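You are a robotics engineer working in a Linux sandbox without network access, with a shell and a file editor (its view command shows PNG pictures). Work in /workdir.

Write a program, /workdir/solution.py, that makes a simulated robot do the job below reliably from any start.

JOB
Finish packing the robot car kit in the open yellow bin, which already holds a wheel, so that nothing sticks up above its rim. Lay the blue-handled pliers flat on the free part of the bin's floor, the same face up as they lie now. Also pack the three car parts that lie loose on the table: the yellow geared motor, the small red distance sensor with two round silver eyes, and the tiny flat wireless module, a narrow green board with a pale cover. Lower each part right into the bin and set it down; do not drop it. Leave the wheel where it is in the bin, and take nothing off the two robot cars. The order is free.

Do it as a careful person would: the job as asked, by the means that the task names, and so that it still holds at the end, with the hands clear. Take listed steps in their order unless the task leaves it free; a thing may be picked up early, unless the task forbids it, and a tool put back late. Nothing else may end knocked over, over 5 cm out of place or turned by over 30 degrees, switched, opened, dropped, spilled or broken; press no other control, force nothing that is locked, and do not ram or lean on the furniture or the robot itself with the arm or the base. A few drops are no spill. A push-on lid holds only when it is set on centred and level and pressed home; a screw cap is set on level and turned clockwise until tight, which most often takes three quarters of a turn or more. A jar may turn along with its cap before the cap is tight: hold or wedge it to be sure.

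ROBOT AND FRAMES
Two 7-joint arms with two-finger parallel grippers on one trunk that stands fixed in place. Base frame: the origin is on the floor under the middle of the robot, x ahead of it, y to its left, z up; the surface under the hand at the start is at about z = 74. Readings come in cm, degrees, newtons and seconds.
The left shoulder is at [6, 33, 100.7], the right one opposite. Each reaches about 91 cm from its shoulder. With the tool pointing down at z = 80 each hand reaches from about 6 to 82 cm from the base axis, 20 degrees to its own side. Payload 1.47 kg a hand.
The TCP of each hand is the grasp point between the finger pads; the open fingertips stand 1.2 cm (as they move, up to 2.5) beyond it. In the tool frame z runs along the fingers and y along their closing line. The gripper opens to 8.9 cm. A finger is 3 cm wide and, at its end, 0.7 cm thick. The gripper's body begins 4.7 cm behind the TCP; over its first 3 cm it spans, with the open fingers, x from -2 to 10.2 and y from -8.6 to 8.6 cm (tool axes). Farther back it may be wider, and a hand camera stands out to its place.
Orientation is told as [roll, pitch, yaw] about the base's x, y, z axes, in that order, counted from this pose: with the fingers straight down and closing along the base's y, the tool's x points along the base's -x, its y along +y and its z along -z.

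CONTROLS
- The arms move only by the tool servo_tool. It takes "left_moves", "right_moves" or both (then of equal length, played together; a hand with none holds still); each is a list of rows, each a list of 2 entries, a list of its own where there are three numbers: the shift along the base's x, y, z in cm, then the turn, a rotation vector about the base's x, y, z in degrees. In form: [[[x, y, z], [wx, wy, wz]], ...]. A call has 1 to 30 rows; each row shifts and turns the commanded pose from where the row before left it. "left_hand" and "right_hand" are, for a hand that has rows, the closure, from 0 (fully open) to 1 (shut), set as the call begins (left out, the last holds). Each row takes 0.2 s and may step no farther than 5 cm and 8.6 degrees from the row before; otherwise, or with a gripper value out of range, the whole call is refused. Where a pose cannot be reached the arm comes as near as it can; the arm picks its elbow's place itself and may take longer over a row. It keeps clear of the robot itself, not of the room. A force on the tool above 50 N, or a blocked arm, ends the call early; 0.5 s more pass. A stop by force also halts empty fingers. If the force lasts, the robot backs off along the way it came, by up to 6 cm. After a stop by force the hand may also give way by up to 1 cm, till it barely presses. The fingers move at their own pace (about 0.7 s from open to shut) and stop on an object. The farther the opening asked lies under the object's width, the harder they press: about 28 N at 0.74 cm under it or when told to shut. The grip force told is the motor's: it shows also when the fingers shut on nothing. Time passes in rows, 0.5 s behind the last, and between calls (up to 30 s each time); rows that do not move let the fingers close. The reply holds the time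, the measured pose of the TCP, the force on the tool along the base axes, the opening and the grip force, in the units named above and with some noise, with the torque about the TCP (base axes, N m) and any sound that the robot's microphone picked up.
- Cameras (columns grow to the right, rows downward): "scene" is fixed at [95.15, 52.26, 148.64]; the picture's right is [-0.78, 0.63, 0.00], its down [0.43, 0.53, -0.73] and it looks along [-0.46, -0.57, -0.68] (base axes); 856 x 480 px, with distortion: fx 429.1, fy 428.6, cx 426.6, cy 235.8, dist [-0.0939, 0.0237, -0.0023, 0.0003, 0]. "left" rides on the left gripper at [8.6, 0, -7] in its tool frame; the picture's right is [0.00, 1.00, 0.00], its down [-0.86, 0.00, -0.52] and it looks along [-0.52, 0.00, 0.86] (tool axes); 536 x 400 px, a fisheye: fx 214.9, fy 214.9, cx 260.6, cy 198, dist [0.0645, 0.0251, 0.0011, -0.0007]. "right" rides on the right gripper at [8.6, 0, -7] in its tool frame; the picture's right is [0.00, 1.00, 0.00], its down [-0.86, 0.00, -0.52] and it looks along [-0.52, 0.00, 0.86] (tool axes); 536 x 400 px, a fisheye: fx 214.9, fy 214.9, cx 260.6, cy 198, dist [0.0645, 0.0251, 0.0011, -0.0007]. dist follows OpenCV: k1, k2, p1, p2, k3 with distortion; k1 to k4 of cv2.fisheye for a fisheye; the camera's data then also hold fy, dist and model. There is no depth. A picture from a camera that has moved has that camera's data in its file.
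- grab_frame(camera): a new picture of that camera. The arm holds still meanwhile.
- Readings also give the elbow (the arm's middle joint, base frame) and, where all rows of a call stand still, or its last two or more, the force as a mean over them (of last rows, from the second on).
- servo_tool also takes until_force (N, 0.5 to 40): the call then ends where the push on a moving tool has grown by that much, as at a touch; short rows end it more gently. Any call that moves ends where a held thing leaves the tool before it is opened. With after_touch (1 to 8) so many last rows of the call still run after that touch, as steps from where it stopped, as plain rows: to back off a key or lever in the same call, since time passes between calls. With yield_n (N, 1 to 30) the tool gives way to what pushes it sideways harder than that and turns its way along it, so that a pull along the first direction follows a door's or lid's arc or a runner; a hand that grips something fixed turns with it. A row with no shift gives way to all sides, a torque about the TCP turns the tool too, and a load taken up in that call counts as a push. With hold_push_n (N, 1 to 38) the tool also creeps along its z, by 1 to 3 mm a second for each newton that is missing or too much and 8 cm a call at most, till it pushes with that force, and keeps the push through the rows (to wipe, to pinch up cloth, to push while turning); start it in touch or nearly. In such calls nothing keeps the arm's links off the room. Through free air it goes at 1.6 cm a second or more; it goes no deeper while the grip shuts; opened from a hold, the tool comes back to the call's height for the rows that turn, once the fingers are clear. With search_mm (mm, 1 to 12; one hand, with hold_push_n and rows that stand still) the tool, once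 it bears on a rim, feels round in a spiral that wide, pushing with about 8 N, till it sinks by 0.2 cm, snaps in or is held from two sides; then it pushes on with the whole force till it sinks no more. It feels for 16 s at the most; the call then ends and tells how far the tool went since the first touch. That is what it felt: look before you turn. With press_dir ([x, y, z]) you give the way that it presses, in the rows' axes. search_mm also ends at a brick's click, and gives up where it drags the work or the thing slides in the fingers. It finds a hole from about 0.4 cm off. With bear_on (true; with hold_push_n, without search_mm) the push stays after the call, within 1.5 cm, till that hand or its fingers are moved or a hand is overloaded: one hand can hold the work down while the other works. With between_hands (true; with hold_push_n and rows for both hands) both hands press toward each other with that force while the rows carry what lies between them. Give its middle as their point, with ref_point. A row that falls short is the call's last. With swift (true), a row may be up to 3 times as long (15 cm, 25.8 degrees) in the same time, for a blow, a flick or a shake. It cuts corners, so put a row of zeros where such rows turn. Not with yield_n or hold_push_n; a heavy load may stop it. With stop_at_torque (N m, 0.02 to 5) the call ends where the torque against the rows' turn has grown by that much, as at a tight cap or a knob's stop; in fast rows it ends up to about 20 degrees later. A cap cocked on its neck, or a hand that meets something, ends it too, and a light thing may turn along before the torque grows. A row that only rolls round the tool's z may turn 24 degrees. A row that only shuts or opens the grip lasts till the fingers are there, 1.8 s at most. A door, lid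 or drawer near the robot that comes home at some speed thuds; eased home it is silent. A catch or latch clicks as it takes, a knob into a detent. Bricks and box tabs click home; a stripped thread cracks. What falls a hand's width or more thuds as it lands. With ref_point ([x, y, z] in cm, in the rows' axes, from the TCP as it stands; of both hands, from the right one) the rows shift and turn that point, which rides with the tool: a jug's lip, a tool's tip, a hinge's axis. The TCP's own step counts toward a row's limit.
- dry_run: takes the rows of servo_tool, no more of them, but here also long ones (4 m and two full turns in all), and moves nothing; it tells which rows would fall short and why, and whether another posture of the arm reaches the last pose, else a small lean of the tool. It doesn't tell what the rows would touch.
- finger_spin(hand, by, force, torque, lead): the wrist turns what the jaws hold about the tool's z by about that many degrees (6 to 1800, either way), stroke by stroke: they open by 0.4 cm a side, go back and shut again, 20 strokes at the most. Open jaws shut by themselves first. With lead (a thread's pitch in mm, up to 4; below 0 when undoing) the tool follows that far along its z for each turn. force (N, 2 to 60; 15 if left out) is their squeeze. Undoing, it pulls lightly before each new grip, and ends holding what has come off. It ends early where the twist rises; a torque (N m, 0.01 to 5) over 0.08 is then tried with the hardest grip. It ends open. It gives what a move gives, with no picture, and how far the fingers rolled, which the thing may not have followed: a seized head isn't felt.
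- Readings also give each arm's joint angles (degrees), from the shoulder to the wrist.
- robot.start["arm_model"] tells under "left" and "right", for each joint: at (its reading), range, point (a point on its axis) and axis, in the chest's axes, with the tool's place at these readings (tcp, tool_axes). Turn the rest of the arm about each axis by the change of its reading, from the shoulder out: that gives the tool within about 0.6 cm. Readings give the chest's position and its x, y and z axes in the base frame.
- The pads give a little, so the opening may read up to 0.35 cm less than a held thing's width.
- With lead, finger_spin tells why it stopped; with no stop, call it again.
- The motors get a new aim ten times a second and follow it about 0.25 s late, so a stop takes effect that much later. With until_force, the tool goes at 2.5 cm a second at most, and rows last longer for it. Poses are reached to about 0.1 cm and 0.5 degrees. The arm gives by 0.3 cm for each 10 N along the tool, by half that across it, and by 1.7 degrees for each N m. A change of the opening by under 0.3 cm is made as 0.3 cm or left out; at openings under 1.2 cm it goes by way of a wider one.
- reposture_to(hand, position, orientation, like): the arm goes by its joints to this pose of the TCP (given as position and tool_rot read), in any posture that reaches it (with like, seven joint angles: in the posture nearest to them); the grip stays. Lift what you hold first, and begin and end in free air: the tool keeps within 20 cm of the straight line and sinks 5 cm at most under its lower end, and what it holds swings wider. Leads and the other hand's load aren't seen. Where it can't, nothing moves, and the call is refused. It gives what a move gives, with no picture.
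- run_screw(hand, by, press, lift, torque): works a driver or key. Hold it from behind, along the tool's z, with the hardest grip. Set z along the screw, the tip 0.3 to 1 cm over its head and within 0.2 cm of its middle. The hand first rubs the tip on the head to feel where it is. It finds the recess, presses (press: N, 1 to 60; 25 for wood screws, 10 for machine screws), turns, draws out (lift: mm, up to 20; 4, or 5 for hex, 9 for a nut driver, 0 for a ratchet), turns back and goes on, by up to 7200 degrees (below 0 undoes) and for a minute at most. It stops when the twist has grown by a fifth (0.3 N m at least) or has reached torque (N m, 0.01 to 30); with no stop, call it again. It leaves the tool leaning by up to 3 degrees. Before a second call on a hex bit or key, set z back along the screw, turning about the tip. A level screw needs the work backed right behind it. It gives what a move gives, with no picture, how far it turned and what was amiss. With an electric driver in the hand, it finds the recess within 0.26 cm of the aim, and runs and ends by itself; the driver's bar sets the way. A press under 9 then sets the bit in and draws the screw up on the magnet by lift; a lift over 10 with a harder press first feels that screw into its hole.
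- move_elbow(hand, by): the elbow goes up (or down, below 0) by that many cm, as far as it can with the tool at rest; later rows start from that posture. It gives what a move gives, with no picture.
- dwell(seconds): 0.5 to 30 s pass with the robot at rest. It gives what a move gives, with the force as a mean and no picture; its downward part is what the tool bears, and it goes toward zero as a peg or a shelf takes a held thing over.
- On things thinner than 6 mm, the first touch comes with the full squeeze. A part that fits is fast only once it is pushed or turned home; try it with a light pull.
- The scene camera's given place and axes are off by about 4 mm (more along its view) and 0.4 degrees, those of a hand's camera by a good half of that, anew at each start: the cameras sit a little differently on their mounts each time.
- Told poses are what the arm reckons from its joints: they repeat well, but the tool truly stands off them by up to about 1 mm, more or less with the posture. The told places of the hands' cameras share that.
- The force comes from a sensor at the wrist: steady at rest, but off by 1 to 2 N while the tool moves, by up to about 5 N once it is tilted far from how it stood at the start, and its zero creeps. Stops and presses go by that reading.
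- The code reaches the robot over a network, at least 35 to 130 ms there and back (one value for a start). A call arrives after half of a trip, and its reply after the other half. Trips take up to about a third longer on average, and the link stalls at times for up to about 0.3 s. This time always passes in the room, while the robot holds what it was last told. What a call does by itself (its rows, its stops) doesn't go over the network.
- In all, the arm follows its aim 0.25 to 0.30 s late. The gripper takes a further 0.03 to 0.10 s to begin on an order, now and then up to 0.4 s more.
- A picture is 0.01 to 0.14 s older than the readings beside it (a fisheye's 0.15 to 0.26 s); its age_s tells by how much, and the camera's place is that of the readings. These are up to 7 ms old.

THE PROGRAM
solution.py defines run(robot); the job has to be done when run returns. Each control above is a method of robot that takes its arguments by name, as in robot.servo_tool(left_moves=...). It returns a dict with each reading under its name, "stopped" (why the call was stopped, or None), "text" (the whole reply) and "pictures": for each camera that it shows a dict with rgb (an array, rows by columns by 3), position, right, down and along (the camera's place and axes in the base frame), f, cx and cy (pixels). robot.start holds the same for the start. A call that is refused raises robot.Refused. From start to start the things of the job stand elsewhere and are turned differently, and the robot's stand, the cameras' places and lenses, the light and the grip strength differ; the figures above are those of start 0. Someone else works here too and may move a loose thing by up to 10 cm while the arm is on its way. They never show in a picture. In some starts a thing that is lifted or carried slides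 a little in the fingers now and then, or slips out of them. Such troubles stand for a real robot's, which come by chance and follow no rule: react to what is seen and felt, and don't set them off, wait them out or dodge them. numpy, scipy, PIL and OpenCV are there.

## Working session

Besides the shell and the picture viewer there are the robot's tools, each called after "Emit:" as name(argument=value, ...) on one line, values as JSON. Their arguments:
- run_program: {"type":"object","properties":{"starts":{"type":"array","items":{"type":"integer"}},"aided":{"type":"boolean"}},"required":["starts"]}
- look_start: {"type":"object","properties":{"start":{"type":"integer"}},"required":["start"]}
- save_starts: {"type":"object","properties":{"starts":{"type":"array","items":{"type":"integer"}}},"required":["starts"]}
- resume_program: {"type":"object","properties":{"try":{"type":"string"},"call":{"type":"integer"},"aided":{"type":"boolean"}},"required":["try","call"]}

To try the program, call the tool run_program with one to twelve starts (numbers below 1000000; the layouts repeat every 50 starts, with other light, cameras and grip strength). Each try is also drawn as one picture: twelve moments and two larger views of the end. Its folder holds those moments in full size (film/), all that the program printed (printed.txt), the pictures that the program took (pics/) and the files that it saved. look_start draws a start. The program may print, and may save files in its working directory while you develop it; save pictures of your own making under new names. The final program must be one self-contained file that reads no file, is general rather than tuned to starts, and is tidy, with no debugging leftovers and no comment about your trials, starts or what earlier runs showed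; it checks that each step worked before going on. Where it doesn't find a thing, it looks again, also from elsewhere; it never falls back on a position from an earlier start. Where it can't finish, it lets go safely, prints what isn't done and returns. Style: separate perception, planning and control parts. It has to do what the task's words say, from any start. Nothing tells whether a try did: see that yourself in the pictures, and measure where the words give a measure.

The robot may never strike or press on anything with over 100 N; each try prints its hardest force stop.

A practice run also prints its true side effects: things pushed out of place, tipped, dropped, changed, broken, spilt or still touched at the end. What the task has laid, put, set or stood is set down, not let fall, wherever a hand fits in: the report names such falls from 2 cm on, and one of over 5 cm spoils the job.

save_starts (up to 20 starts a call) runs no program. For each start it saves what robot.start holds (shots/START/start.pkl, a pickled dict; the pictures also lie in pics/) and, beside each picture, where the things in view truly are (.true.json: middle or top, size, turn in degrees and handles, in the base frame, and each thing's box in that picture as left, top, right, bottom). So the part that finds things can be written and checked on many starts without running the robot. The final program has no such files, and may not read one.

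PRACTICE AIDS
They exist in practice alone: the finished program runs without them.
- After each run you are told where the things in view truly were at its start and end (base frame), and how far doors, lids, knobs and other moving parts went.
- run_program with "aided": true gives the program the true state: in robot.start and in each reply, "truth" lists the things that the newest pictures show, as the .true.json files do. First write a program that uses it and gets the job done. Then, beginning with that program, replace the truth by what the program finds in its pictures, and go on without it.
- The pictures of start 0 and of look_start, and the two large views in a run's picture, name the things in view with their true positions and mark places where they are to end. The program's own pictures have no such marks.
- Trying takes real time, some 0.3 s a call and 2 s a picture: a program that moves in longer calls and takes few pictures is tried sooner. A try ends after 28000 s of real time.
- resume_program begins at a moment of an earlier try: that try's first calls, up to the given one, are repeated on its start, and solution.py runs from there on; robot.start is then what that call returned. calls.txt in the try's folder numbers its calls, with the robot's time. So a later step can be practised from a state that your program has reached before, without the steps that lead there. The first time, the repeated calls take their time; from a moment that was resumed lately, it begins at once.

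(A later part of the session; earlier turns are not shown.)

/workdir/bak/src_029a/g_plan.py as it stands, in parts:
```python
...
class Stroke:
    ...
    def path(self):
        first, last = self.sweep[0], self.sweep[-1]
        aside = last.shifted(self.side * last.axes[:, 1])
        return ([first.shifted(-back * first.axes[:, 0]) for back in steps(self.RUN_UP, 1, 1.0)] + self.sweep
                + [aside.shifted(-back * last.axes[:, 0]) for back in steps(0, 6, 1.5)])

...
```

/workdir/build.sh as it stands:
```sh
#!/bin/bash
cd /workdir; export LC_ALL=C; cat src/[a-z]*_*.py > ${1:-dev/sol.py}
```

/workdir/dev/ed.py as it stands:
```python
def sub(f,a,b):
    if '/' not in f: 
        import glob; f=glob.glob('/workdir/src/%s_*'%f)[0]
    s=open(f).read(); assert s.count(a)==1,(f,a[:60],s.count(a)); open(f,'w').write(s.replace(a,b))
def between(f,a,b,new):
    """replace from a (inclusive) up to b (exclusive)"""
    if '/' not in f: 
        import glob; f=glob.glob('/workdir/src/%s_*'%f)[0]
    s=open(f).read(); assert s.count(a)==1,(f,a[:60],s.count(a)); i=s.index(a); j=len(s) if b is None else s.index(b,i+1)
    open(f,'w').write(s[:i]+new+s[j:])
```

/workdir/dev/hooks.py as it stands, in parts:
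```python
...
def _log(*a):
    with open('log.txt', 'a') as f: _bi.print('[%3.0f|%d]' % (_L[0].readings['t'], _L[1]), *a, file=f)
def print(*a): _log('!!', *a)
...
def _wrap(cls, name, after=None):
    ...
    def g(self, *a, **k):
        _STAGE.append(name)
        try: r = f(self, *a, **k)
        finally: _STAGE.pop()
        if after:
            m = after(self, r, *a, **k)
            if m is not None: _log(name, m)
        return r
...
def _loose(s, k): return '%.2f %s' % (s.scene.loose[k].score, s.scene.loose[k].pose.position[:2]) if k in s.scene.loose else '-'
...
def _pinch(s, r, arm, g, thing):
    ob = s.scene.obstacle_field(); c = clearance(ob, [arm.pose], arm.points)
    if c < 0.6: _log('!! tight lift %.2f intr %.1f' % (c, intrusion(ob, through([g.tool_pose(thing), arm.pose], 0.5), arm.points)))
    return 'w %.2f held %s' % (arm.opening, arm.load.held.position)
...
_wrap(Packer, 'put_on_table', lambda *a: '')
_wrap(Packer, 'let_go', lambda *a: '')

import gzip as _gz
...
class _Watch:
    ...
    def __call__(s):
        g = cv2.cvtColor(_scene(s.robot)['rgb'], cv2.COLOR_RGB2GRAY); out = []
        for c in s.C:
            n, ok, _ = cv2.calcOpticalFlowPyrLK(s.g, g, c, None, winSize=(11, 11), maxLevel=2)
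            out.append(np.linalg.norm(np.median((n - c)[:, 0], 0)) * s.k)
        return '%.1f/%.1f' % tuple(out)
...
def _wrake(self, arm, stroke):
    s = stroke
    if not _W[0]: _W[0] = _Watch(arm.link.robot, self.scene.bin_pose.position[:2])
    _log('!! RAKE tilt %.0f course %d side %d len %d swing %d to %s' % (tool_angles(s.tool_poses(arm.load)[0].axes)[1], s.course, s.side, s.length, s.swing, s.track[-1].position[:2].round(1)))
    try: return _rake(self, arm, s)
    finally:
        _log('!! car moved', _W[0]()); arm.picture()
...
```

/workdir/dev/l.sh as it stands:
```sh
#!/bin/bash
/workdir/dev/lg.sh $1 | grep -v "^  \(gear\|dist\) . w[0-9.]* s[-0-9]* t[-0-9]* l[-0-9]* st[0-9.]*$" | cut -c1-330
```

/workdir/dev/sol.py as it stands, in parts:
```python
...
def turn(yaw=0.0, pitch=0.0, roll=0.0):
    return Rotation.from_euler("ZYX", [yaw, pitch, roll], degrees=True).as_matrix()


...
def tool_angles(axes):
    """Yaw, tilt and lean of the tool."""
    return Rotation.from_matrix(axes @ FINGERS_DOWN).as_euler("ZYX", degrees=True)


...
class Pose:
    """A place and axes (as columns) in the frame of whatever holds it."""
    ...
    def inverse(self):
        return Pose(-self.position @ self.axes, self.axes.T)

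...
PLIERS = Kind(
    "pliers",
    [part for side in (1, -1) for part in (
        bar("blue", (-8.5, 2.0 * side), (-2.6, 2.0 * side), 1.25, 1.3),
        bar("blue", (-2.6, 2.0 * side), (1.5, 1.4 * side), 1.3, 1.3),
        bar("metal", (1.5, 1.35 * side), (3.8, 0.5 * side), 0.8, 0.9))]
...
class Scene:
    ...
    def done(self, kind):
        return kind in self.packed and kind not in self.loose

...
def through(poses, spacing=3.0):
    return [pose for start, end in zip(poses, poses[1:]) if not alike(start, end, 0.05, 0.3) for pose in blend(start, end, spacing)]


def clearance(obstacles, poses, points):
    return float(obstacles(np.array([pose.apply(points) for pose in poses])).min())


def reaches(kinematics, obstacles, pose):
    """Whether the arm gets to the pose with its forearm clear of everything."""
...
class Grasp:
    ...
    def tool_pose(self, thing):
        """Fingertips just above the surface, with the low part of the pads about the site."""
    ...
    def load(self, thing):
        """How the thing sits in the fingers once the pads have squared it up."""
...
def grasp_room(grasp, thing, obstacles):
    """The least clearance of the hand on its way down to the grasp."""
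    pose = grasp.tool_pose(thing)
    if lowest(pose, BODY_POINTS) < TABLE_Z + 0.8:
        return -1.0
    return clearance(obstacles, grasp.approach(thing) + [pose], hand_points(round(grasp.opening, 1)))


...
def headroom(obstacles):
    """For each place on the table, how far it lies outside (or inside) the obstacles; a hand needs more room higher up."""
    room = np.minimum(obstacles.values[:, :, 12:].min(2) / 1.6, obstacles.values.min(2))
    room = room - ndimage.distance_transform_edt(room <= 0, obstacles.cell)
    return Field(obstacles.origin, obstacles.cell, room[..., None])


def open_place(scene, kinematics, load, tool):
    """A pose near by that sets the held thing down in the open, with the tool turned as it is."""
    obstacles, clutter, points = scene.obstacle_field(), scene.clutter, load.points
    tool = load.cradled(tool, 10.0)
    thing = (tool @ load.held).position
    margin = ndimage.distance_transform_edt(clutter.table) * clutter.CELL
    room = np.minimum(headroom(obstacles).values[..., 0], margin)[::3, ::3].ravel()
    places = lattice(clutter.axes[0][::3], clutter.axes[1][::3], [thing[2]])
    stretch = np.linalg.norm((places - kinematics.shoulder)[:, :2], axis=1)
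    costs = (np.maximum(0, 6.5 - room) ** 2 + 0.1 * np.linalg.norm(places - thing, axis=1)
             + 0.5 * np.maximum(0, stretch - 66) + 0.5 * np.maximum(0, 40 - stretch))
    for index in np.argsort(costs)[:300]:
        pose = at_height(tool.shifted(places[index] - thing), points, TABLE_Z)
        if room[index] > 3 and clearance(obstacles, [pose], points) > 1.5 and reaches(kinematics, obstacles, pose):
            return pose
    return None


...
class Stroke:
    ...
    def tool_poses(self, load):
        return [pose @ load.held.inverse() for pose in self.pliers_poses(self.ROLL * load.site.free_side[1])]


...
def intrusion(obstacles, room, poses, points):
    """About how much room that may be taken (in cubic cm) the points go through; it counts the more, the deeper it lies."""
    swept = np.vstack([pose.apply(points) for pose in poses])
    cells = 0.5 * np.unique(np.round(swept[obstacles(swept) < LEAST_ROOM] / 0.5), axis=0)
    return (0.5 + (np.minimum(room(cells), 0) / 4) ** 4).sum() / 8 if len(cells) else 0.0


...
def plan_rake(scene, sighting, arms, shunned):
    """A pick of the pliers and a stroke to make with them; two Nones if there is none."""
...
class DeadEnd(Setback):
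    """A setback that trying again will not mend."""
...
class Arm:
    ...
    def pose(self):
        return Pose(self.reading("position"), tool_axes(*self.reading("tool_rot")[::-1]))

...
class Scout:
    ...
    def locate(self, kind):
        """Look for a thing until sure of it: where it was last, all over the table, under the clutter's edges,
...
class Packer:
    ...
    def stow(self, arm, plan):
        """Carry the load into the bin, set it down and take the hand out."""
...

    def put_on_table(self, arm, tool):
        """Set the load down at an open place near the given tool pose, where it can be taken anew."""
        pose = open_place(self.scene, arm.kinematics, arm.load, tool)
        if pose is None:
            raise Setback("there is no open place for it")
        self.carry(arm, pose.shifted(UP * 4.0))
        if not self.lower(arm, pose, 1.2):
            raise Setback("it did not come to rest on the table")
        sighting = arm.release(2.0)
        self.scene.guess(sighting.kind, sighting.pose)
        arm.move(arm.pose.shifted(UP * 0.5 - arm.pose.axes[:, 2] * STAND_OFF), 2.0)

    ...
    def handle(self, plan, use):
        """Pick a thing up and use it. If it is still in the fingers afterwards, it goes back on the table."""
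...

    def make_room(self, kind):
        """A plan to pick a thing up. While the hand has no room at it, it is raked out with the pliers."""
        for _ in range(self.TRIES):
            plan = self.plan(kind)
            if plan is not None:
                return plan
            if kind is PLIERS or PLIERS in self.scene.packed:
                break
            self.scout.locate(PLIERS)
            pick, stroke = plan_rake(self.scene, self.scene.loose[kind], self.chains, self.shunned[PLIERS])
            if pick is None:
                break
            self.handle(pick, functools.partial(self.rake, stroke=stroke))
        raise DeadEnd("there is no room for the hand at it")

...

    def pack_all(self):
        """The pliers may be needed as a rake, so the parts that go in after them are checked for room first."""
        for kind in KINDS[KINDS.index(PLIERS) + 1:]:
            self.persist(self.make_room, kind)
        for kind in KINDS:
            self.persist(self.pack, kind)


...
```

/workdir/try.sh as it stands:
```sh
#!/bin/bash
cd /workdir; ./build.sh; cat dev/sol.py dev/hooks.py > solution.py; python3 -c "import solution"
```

```bash
cd /workdir && cat > /tmp/e.py <<'E'
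import sys; sys.path.insert(0,'/workdir/dev')
from ed import *
sub('g','''def open_place(scene, kinematics, load, tool):
    """A pose near by that sets the held thing down in the open, with the tool turned as it is."""''','''def open_place(scene, kinematics, load, tool, next_grasp=None):
    """A pose near the tool's, and turned like it, that sets the held thing down in the open with room for the next grasp."""''')
sub('g','''        if room[index] > 3 and clearance(obstacles, [pose], points) > 1.5 and reaches(kinematics, obstacles, pose):
            return pose''','''        if (room[index] > 3 and clearance(obstacles, [pose], points) > 1.5 and reaches(kinematics, obstacles, pose)
                and (next_grasp is None or grasp_room(next_grasp, pose @ load.held, obstacles) > 2.0)):
            return pose''')
sub('h','''    def put_on_table(self, arm, tool):''','''    def put_on_table(self, arm, tool, next_grasp=None):''')
sub('h','open_place(self.scene, arm.kinematics, arm.load, tool)','open_place(self.scene, arm.kinematics, arm.load, tool, next_grasp)')
between('h','    def make_room(','    def pack_all(','''    def take(self, plan):
        """One go at a thing, which ends in the bin or at a better place on the table."""
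        self.handle(plan, lambda arm: plan.target and self.stow(arm, plan))

    def pack_neighbours(self, kind):
        """Pack the parts that lie near a thing, as far as the hand has room at them."""
        place = self.scene.loose[kind].pose.position
        for other, sighting in list(self.scene.loose.items()):
            if other not in (kind, PLIERS) and np.linalg.norm(sighting.pose.position - place) < 25:
                plan = self.plan(other)
                if plan is not None:
                    self.take(plan)

    def lay_ready(self, grasp, course):
        """Lay the pliers along a course at a place where the hand has room for a grasp."""
        plan = self.plan(PLIERS)
        if plan is not None:
            pliers = Pose(self.scene.loose[PLIERS].pose.position, turn(course))
            self.handle(plan, lambda arm: self.put_on_table(arm, pliers @ arm.load.held.inverse(), grasp))

    def make_room(self, kind):
        """A plan to pick a thing up. While the hand has no room at it, it is raked out with the pliers."""
        for _ in range(self.TRIES):
            plan = self.plan(kind)
            if plan is not None:
                return plan
            if kind is PLIERS or PLIERS in self.scene.packed:
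                break
            self.pack_neighbours(kind)
            self.scout.locate(PLIERS)
            pick, stroke = plan_rake(self.scene, self.scene.loose[kind], self.chains, self.shunned[PLIERS])
            if pick is None:
                break
            if pick.entry is None:
                self.lay_ready(pick.grasp, stroke.course)
            else:
                self.handle(pick, functools.partial(self.rake, stroke=stroke))
        raise DeadEnd("there is no room for the hand at it")

    def pack(self, kind):
        self.take(self.make_room(kind))
        return self.scene.done(kind)

    def persist(self, step, kind):
        """Repeat a step until it tells that it is done, or the thing is packed."""
        for _ in range(self.TRIES):
            try:
                if self.scene.done(kind) or step(kind):
                    return
            except Setback as setback:
                print(f"{kind.name}: {setback}")
                if isinstance(setback, DeadEnd):
                    return

''')
H='/workdir/dev/hooks.py'
sub(H,"intrusion(ob, through([g.tool_pose(thing)","intrusion(ob, headroom(ob), through([g.tool_pose(thing)")
sub(H,"            n, ok, _ = cv2.calc","            if c is None: out.append(-1); continue\n            n, ok, _ = cv2.calc")
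sub(H,"len %d swing %d to %s' % (tool_angles(s.tool_poses(arm.load)[0].axes)[1], s.course, s.side, s.length, s.swing,","len %d swing %d at %.1f to %s' % (tool_angles(s.tool_poses(arm.load)[0].axes)[1], s.course, s.side, s.length, s.swing, s.contact,")
sub(H,"_wrap(Packer, 'let_go', lambda *a: '')","_wrap(Packer, 'let_go', lambda *a: '')\n_wrap(Packer, 'lay_ready', lambda s, r, g, c: _log('!! LAID READY', g.flip, g.tilt, c, _loose(s, PLIERS)))")
E
python /tmp/e.py; ./try.sh; cp -r src bak/src_036
```

```text
(no output)
```

Emit:
run_program(starts=[78,79,151,165,157,71], aided=true)

```text
start 78: the program ran to its end; ended at 667 s after 316 calls; force stops 0; side effects: none; picture: runs/036_start78/film.png
truly, at the start (base frame, cm): pliers middle [50.8, 11.9, 74.8], turned -20.0 degrees; parts bin top [31.0, 15.0, 74.4], turned 0.0 degrees; wireless module middle [81.0, 13.6, 74.3], turned -91.0 degrees; parts bin middle [31.0, 15.0, 80.2], turned 0.0 degrees; geared motor middle [28.2, -22.1, 75.1], turned 11.0 degrees; distance sensor middle [64.0, 11.7, 74.9], turned 145.0 degrees; spare wheel middle [34.4, 20.5, 75.6], turned -90.0 degrees; marker pen middle [48.0, 31.0, 74.9], turned -70.0 degrees; empty tape core middle [48.5, -10.5, 74.9], turned -90.0 degrees
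truly, at the end (base frame, cm): pliers middle [27.3, 13.3, 75.2], turned -85.0 degrees; parts bin top [31.0, 15.0, 74.4], turned 0.0 degrees; wireless module middle [33.1, 6.8, 74.7], turned 91.0 degrees; parts bin middle [31.0, 15.0, 80.2], turned 0.0 degrees; geared motor middle [34.2, 14.5, 75.5], turned -90.0 degrees; distance sensor middle [34.5, 10.6, 75.3], turned -174.0 degrees; sponge middle [38.5, -59.0, 75.6]; cross screwdriver middle [47.5, 48.0, 75.5], turned -78.0 degrees; alkaline battery middle [50.5, -45.4, 75.1], turned 0.0 degrees; rechargeable battery middle [50.5, -40.0, 75.1], turned 0.0 degrees; alkaline battery middle [51.1, -42.7, 75.1], turned 0.0 degrees; blue battery tray middle [50.5, -40.0, 75.1], turned -90.0 degrees; rechargeable battery middle [51.1, -37.3, 75.1], turned 0.0 degrees; spare wheel middle [34.4, 20.5, 75.6], turned -90.0 degrees; rechargeable battery middle [50.5, -34.6, 75.1], turned 0.0 degrees; marker pen middle [48.0, 31.0, 74.9], turned -70.0 degrees
truly, parts that move: tester plunger slides from 0 (shut) to 8 (open) mm: -0 at the start, -0 to -0 on the way, -0 at the end; test wheel turns from 0 (shut) to 360 (open) degrees: -0 at the start, -0 to -0 on the way, -0 at the end; voltage dial turns from 0 (shut) to 270 (open) degrees: 0 at the start, 0 to 0 on the way, 0 at the end; supply switch turns from -12 (shut) to 12 (open) degrees: -12 at the start, -12 to -12 on the way, -12 at the end; station switch turns from -12 (shut) to 12 (open) degrees: -12 at the start, -12 to -12 on the way, -12 at the end; temperature dial turns from 0 (shut) to 270 (open) degrees: 0 at the start, 0 to 0 on the way, 0 at the end; upload button slides from 0 (shut) to 1 (open) mm: -0 at the start, -0 to -0 on the way, -0 at the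 end; drive wheel turns from 0 (shut) to 360 (open) degrees: -0 at the start, -0 to -0 on the way, -0 at the end

start 79: the program ran to its end; ended at 571 s after 246 calls; force stops 0; side effects: none; picture: runs/036_start79/film.png
truly, at the start (base frame, cm): pliers middle [60.0, 8.4, 74.8], turned 41.0 degrees; parts bin top [41.0, 15.0, 74.4], turned 0.0 degrees; wireless module middle [88.4, 6.0, 74.3], turned -72.0 degrees; parts bin middle [41.0, 15.0, 80.2], turned 0.0 degrees; geared motor middle [36.3, -10.0, 75.1], turned 5.0 degrees; distance sensor middle [71.5, -9.1, 74.9], turned -63.0 degrees; spare wheel middle [44.4, 20.5, 75.6], turned -90.0 degrees; marker pen middle [58.0, 31.0, 74.9], turned -70.0 degrees; empty tape core middle [58.5, -10.5, 74.9], turned -90.0 degrees; tester plunger middle [62.5, -17.3, 75.9], slid to -0.0 (shut 0.0, open 0.8); battery tester middle [62.5, -21.5, 75.3], turned -90.0 degrees
truly, at the end (base frame, cm): pliers middle [38.2, 16.1, 75.2], turned 94.0 degrees; parts bin top [41.0, 15.0, 74.4], turned 0.0 degrees; wireless module middle [44.2, 6.7, 74.7], turned -9.0 degrees; parts bin middle [41.0, 15.0, 80.2], turned 0.0 degrees; geared motor middle [43.6, 14.5, 75.5], turned -90.0 degrees; distance sensor middle [44.8, 10.9, 75.3], turned -4.0 degrees; sponge middle [48.5, -59.0, 75.6]
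truly, parts that move: tester plunger slides from 0 (shut) to 8 (open) mm: -0 at the start, -0 to -0 on the way, -0 at the end; test wheel turns from 0 (shut) to 360 (open) degrees: -0 at the start, -0 to -0 on the way, -0 at the end; voltage dial turns from 0 (shut) to 270 (open) degrees: 0 at the start, 0 to 0 on the way, 0 at the end; supply switch turns from -12 (shut) to 12 (open) degrees: -12 at the start, -12 to -12 on the way, -12 at the end; drive wheel turns from 0 (shut) to 360 (open) degrees: -0 at the start, -0 to -0 on the way, -0 at the end

start 151: the program ran to its end; ended at 551 s after 258 calls; force stops 0; side effects: none; picture: runs/036_start151/film.png
truly, at the start (base frame, cm): pliers middle [55.8, 16.2, 74.8], turned 180.0 degrees; parts bin top [31.0, 15.0, 74.4], turned 0.0 degrees; wireless module middle [79.6, 14.2, 74.3], turned 12.0 degrees; parts bin middle [31.0, 15.0, 80.2], turned 0.0 degrees; geared motor middle [37.5, -11.6, 75.1], turned 157.0 degrees; distance sensor middle [61.4, 0.4, 74.9], turned 161.0 degrees; spare wheel middle [34.4, 20.5, 75.6], turned -90.0 degrees; empty tape core middle [48.5, -10.5, 74.9], turned -90.0 degrees; tester plunger middle [52.5, -17.3, 75.9], slid to -0.0 (shut 0.0, open 0.8); marker pen middle [48.0, 31.0, 74.9], turned -70.0 degrees; insulating tape middle [54.0, -4.0, 74.9], turned -90.0 degrees; battery tester middle [52.5, -21.5, 75.3], turned -90.0 degrees
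truly, at the end (base frame, cm): pliers middle [27.1, 13.4, 75.2], turned -86.0 degrees; parts bin top [31.0, 15.0, 74.4], turned 0.0 degrees; wireless module middle [34.0, 7.0, 74.7], turned -172.0 degrees; parts bin middle [31.0, 15.0, 80.2], turned 0.0 degrees; geared motor middle [34.2, 14.2, 75.5], turned -91.0 degrees; distance sensor middle [34.5, 10.8, 75.3], turned -3.0 degrees; sponge middle [38.5, -59.0, 75.6]; cross screwdriver middle [47.5, 48.0, 75.5], turned -78.0 degrees; alkaline battery middle [50.5, -45.4, 75.1], turned 0.0 degrees; rechargeable battery middle [50.5, -40.0, 75.1], turned 0.0 degrees; alkaline battery middle [51.1, -42.7, 75.1], turned 0.0 degrees; blue battery tray middle [50.5, -40.0, 75.1], turned -90.0 degrees; rechargeable battery middle [51.1, -37.3, 75.1], turned 0.0 degrees; spare wheel middle [34.4, 20.5, 75.6], turned -90.0 degrees; rechargeable battery middle [50.5, -34.6, 75.1], turned 0.0 degrees; marker pen middle [48.0, 31.0, 74.9], turned -70.0 degrees
truly, parts that move: tester plunger slides from 0 (shut) to 8 (open) mm: -0 at the start, -0 to -0 on the way, -0 at the end; sprung charger contact slides from 0 (shut) to 3 (open) mm: -0 at the start, -0 to -0 on the way, -0 at the end; test wheel turns from 0 (shut) to 360 (open) degrees: -0 at the start, -0 to -0 on the way, -0 at the end; voltage dial turns from 0 (shut) to 270 (open) degrees: 0 at the start, 0 to 0 on the way, 0 at the end; supply switch turns from -12 (shut) to 12 (open) degrees: -12 at the start, -12 to -12 on the way, -12 at the end; station switch turns from -12 (shut) to 12 (open) degrees: -12 at the start, -12 to -12 on the way, -12 at the end; temperature dial turns from 0 (shut) to 270 (open) degrees: 0 at the start, 0 to 0 on the way,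 0 at the end; run button slides from 0 (shut) to 2 (open) mm: -0 at the start, -0 to -0 on the way, -0 at the end

start 165: the program ran to its end; ended at 538 s after 247 calls; force stops 0; side effects: none; picture: runs/036_start165/film.png
truly, at the start (base frame, cm): pliers middle [52.2, 9.1, 74.8], turned -49.0 degrees; parts bin top [31.0, 15.0, 74.4], turned 0.0 degrees; wireless module middle [81.4, 11.9, 74.3], turned 153.0 degrees; parts bin middle [31.0, 15.0, 80.2], turned 0.0 degrees; geared motor middle [29.4, -20.4, 75.1], turned -42.0 degrees; distance sensor middle [62.3, -4.3, 74.9], turned 109.0 degrees; spare wheel middle [34.4, 20.5, 75.6], turned -90.0 degrees; marker pen middle [48.0, 31.0, 74.9], turned -70.0 degrees; empty tape core middle [48.5, -10.5, 74.9], turned -90.0 degrees; tester plunger middle [52.5, -17.3, 75.9], slid to -0.0 (shut 0.0, open 0.8); cross screwdriver middle [47.5, 48.0, 75.5], turned -78.0 degrees
truly, at the end (base frame, cm): pliers middle [27.4, 13.7, 75.2], turned -85.0 degrees; parts bin top [31.0, 15.0, 74.4], turned 0.0 degrees; wireless module middle [34.2, 6.9, 74.7], turned 157.0 degrees; parts bin middle [31.0, 15.0, 80.2], turned 0.0 degrees; geared motor middle [34.4, 14.5, 75.5], turned 90.0 degrees; distance sensor middle [34.3, 10.6, 75.3], turned 176.0 degrees; sponge middle [38.5, -59.0, 75.6]; cross screwdriver middle [47.5, 48.0, 75.5], turned -78.0 degrees; alkaline battery middle [50.5, -45.4, 75.1], turned 0.0 degrees; rechargeable battery middle [50.5, -40.0, 75.1], turned 0.0 degrees; alkaline battery middle [51.1, -42.7, 75.1], turned 0.0 degrees; blue battery tray middle [50.5, -40.0, 75.1], turned -90.0 degrees; rechargeable battery middle [51.1, -37.3, 75.1], turned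 0.0 degrees; spare wheel middle [34.4, 20.5, 75.6], turned -90.0 degrees; rechargeable battery middle [50.5, -34.6, 75.1], turned 0.0 degrees; marker pen middle [48.0, 31.0, 74.9], turned -70.0 degrees
truly, parts that move: tester plunger slides from 0 (shut) to 8 (open) mm: -0 at the start, -0 to -0 on the way, -0 at the end; test wheel turns from 0 (shut) to 360 (open) degrees: -0 at the start, -0 to -0 on the way, -0 at the end; voltage dial turns from 0 (shut) to 270 (open) degrees: 0 at the start, 0 to 0 on the way, 0 at the end; supply switch turns from -12 (shut) to 12 (open) degrees: -12 at the start, -12 to -12 on the way, -12 at the end; station switch turns from -12 (shut) to 12 (open) degrees: -12 at the start, -12 to -12 on the way, -12 at the end; temperature dial turns from 0 (shut) to 270 (open) degrees: 0 at the start, 0 to 0 on the way, 0 at the end; run button slides from 0 (shut) to 2 (open) mm: -0 at the start, -0 to -0 on the way, -0 at the end; caster wheel turns from 0 (shut) to 360 (open) degrees: 2.8 at the start, -0 to 2.8 on the way, -0 at the end

start 157: the program ran to its end; ended at 655 s after 335 calls; force stops 0; side effects: none; picture: runs/036_start157/film.png
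truly, at the start (base frame, cm): pliers middle [54.6, 12.1, 74.8], turned -1.0 degrees; parts bin top [31.0, 15.0, 74.4], turned 0.0 degrees; wireless module middle [75.8, 18.4, 74.3], turned 10.0 degrees; parts bin middle [31.0, 15.0, 80.2], turned 0.0 degrees; geared motor middle [35.1, -17.1, 75.1], turned -50.0 degrees; distance sensor middle [61.5, -14.4, 74.9], turned -67.0 degrees; spare wheel middle [34.4, 20.5, 75.6], turned -90.0 degrees; empty tape core middle [48.5, -10.5, 74.9], turned -90.0 degrees; marker pen middle [48.0, 31.0, 74.9], turned -70.0 degrees; tester plunger middle [52.5, -17.3, 75.9], slid to -0.0 (shut 0.0, open 0.8); insulating tape middle [54.0, -4.0, 74.9], turned -90.0 degrees; battery tester middle [52.5, -21.5, 75.3], turned -90.0 degrees; cross screwdriver middle [47.5, 48.0, 75.5], turned -78.0 degrees; rechargeable battery middle [50.5, -34.6, 75.1], turned 0.0 degrees
truly, at the end (base frame, cm): pliers middle [27.8, 13.6, 75.2], turned -82.0 degrees; parts bin top [31.0, 15.0, 74.4], turned 0.0 degrees; wireless module middle [34.3, 6.8, 74.7], turned -160.0 degrees; parts bin middle [31.0, 15.0, 80.2], turned 0.0 degrees; geared motor middle [34.4, 14.3, 75.5], turned 138.0 degrees; distance sensor middle [34.6, 8.2, 75.5], turned -7.0 degrees; sponge middle [38.5, -59.0, 75.6]; cross screwdriver middle [47.5, 48.0, 75.5], turned -78.0 degrees; alkaline battery middle [50.5, -45.4, 75.1], turned 0.0 degrees; rechargeable battery middle [50.5, -40.0, 75.1], turned 0.0 degrees; alkaline battery middle [51.1, -42.7, 75.1], turned 0.0 degrees; blue battery tray middle [50.5, -40.0, 75.1], turned -90.0 degrees; rechargeable battery middle [51.1, -37.3, 75.1], turned 0.0 degrees; spare wheel middle [34.4, 20.5, 75.6], turned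 -90.0 degrees; rechargeable battery middle [50.5, -34.6, 75.1], turned 0.0 degrees; marker pen middle [48.0, 31.0, 74.9], turned -70.0 degrees
truly, parts that move: tester plunger slides from 0 (shut) to 8 (open) mm: -0 at the start, -0 to -0 on the way, -0 at the end; test wheel turns from 0 (shut) to 360 (open) degrees: -0 at the start, -0 to -0 on the way, -0 at the end; voltage dial turns from 0 (shut) to 270 (open) degrees: 0 at the start, 0 to 0 on the way, 0 at the end; supply switch turns from -12 (shut) to 12 (open) degrees: -12 at the start, -12 to -12 on the way, -12 at the end; station switch turns from -12 (shut) to 12 (open) degrees: -12 at the start, -12 to -12 on the way, -12 at the end; temperature dial turns from 0 (shut) to 270 (open) degrees: 0 at the start, 0 to 0 on the way, 0 at the end; run button slides from 0 (shut) to 2 (open) mm: -0 at the start, -0 to -0 on the way, -0 at the end; upload button slides from 0 (shut) to 1 (open) mm: -0 at the start, -0 to -0 on the way, -0 at the end

start 71: the program ran to its end; ended at 576 s after 271 calls; force stops 0; side effects: none; picture: runs/036_start71/film.png
truly, at the start (base frame, cm): pliers middle [55.5, 16.7, 74.8], turned 21.0 degrees; parts bin top [31.0, 15.0, 74.4], turned 0.0 degrees; wireless module middle [81.7, 10.1, 74.3], turned 23.0 degrees; parts bin middle [31.0, 15.0, 80.2], turned 0.0 degrees; geared motor middle [36.7, -29.0, 75.1], turned -165.0 degrees; distance sensor middle [61.9, -0.8, 74.9], turned 144.0 degrees; empty tape core middle [48.5, -10.5, 74.9], turned -90.0 degrees; tester plunger middle [52.5, -17.3, 75.9], slid to -0.0 (shut 0.0, open 0.8); insulating tape middle [54.0, -4.0, 74.9], turned -90.0 degrees; battery tester middle [52.5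, -21.5, 75.3], turned -90.0 degrees; spare wheel middle [34.4, 20.5, 75.6], turned -90.0 degrees
truly, at the end (base frame, cm): pliers middle [28.9, 13.4, 75.2], turned 85.0 degrees; parts bin top [31.0, 15.0, 74.4], turned 0.0 degrees; wireless module middle [32.6, 7.2, 74.7], turned -94.0 degrees; parts bin middle [31.0, 15.0, 80.2], turned 0.0 degrees; geared motor middle [34.2, 14.3, 75.5], turned -90.0 degrees; distance sensor middle [34.9, 10.8, 75.3], turned -5.0 degrees; sponge middle [38.5, -59.0, 75.6]; cross screwdriver middle [47.5, 48.0, 75.5], turned -78.0 degrees; alkaline battery middle [50.5, -45.4, 75.1], turned 0.0 degrees; rechargeable battery middle [50.5, -40.0, 75.1], turned 0.0 degrees; alkaline battery middle [51.1, -42.7, 75.1], turned 0.0 degrees; blue battery tray middle [50.5, -40.0, 75.1], turned -90.0 degrees; rechargeable battery middle [51.1, -37.3, 75.1], turned 0.0 degrees; spare wheel middle [34.4, 20.5, 75.6], turned -90.0 degrees; rechargeable battery middle [50.5, -34.6, 75.1], turned 0.0 degrees; marker pen middle [48.0, 31.0, 74.9], turned -70.0 degrees
truly, parts that move: tester plunger slides from 0 (shut) to 8 (open) mm: -0 at the start, -0 to -0 on the way, -0 at the end; test wheel turns from 0 (shut) to 360 (open) degrees: -0 at the start, -0 to -0 on the way, -0 at the end; voltage dial turns from 0 (shut) to 270 (open) degrees: 0 at the start, 0 to 0 on the way, 0 at the end; supply switch turns from -12 (shut) to 12 (open) degrees: -12 at the start, -12 to -12 on the way, -12 at the end; station switch turns from -12 (shut) to 12 (open) degrees: -12 at the start, -12 to -12 on the way, -12 at the end; drive wheel turns from 0 (shut) to 360 (open) degrees: -0 at the start, -0 to -0 on the way, -0 at the end; caster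 fork turns from 0 (shut) to 360 (open) degrees: 0 at the start, -16.5 to 0 on the way, -16.5 at the end; kitchen scale tare button slides from 0 (shut) to 2 (open) mm: -0 at the start, -0 to -0 on the way, -0 at the end
```

```bash
cd /workdir; dev/l.sh 036
```

```text
== 036_start151 [551|258]
  dist l w1.6 s0 t10 l0 st0.33 c#23:0.84 low-0.11 ok:True c#26:0.87 !! RAKE tilt -13 course 30 side -1 len 15 swing 60 at 6.2 to [65.5 18.5] !! car moved 0.0/0.0 low0.19 search #29-31 0.86 [67.37 19.15]
  wire l w1.6 s0 t20 l0 st1.17 c#32:0.89 low-0.23 ok:True search #35-37 0.93 [53.36 14.66]
  plie l w1.44 s0 t10 l0 st0.08 c#38:0.92 low-0.07 ok:True
  gear r w1.83 s0 t10 l0 st0.08 c#41:0.81 <the fingers closed to 0.0 cm in pinch @219> search #42-44 0.74 [34.86 -5.08]
  gear r w1.83 s0 t0 l0 st0.00 c#45:0.82 low0.19 ok:True !! Everything is packed.
== 036_start157 [656|335]
  dist r w1.6 s0 t10 l0 st0.39 search #12-33 0.72 [76.03 18.55] c#46:0.90 !! RAKE tilt 7 course 20 side -1 len 15 swing 60 at 6.2 to [62.9 25.1] !! car moved 0.0/0.0 low0.01 search #49-51 0.84 [64.8  27.26]
  wire l w1.6 s0 t10 l0 st0.08 c#52:0.86 low-0.23 ok:True search #55-57 0.92 [29.84 -8.11]
  plie l w1.44 s0 t-10 l0 st0.50 c#58:0.91 low-0.07 ok:True
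  gear l w1.83 s0 t20 l0 st0.32 c#61:0.87 low-0.05 ok:True
  dist r w1.6 s0 t10 l0 st0.38 c#64:0.88 low-0.14 ok:True !! Everything is packed.
== 036_start165 [538|247]
  dist r w1.6 s0 t10 l0 st0.46 c#21:0.89 !! RAKE tilt -23 course 20 side -1 len 15 swing 60 at 6.2 to [67.9 18.1] HELD(#22 w 1.36 err [-0.94  2.3   1.39] -22 tilt 18/11) !! car moved 0.0/0.0 HELD(#23 w 1.36 err [-3.27  0.13  0.62] -11 tilt 6/11) low0.33 search #24-26 0.78 [71.91 15.91]
  wire l w1.6 s0 t30 l0 st1.70 c#33:0.86 low-0.12 ok:True search #36-38 0.77 [52.29  8.34]
  plie l w1.44 s0 t10 l0 st0.08 c#39:0.78 low-0.16 ok:True
  gear r w1.83 s0 t0 l0 st0.00 c#42:0.84 low0.01 ok:True
  dist r w1.6 s0 t10 l0 st0.46 c#45:0.79 low-0.12 ok:True !! Everything is packed.
== 036_start71 [576|271]
  dist r w1.6 s0 t10 l0 st0.40 c#21:0.80 low-0.11 ok:True c#24:0.92 !! RAKE tilt 23 course -10 side 1 len 15 swing 60 at 6.2 to [70.1  1.7] !! car moved 1.7/1.8 low0.05 search #27-29 0.69 [73.15 -0.34]
  wire l w1.6 s0 t-30 l0 st1.77 c#36:0.68 HELD(#37 w 1.59 err [-0.11 -0.51 -0.17] 1 tilt 22/21) low-0.30 ok:True search #39-41 0.90 [56.9  17.16]
  plie l w1.44 s0 t10 l0 st0.08 c#42:0.93 low-0.03 ok:True
  gear r w1.83 s0 t0 l0 st0.00 c#45:0.79 <the fingers closed to 0.0 cm in pinch @232> search #46-48 0.79 [ 34.97 -35.71]
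  gear r w1.83 s0 t10 l0 st0.27 c#49:0.80 low-0.01 ok:True !! Everything is packed.
== 036_start78 [667|316]
  dist l w1.6 s0 t10 l0 st0.33 c#22:0.89 low-0.06 ok:True
  plie l w1.44 s0 t10 l0 st0.08 c#25:0.94 low-0.01 !! LAID READY -1 -30 50 0.00 [53.82 11.31] search #36-38 0.91 [53.94 11.28] c#39:0.89 !! RAKE tilt -13 course 20 side -1 len 15 swing 60 at 6.2 to [67.6 19.8] !! car moved 0.0/0.0 low0.13 search #42-44 0.77 [73.22 22.2 ]
  wire l w1.6 s0 t-20 l0 st2.01 c#51:0.86 low-0.16 ok:True search #54-56 0.92 [55.53 11.05]
  plie l w1.44 s0 t10 l0 st0.08 c#57:0.93 low-0.05 ok:True
  gear r w1.83 s0 t10 l-10 st0.57 c#60:0.81 low-0.14 ok:True !! Everything is packed.
== 036_start79 [571|246]
  dist r w1.6 s0 t10 l0 st0.08 c#21:0.88 low-0.12 ok:True c#24:0.92 !! RAKE tilt 22 course -30 side 1 len 15 swing 60 at 5.2 to [74.1  2.3] !! car moved 0.0/0.0 low-0.00 search #27-29 0.78 [76.12  0.75]
  wire l w1.6 s15 t30 l0 st1.55 c#36:0.87 low-0.16 ok:True search #39-41 0.90 [59.81  9.75]
  plie l w1.44 s0 t10 l0 st0.08 c#42:0.92 low-0.07 ok:True
  gear r w1.83 s0 t0 l0 st0.00 c#45:0.84 low0.14 ok:True !! Everything is packed.
```

```bash
cd /workdir; ./try.sh; wc -l solution.py; diff -rq src bak/src_036 && echo same
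```

```text
2265 solution.py
same
```

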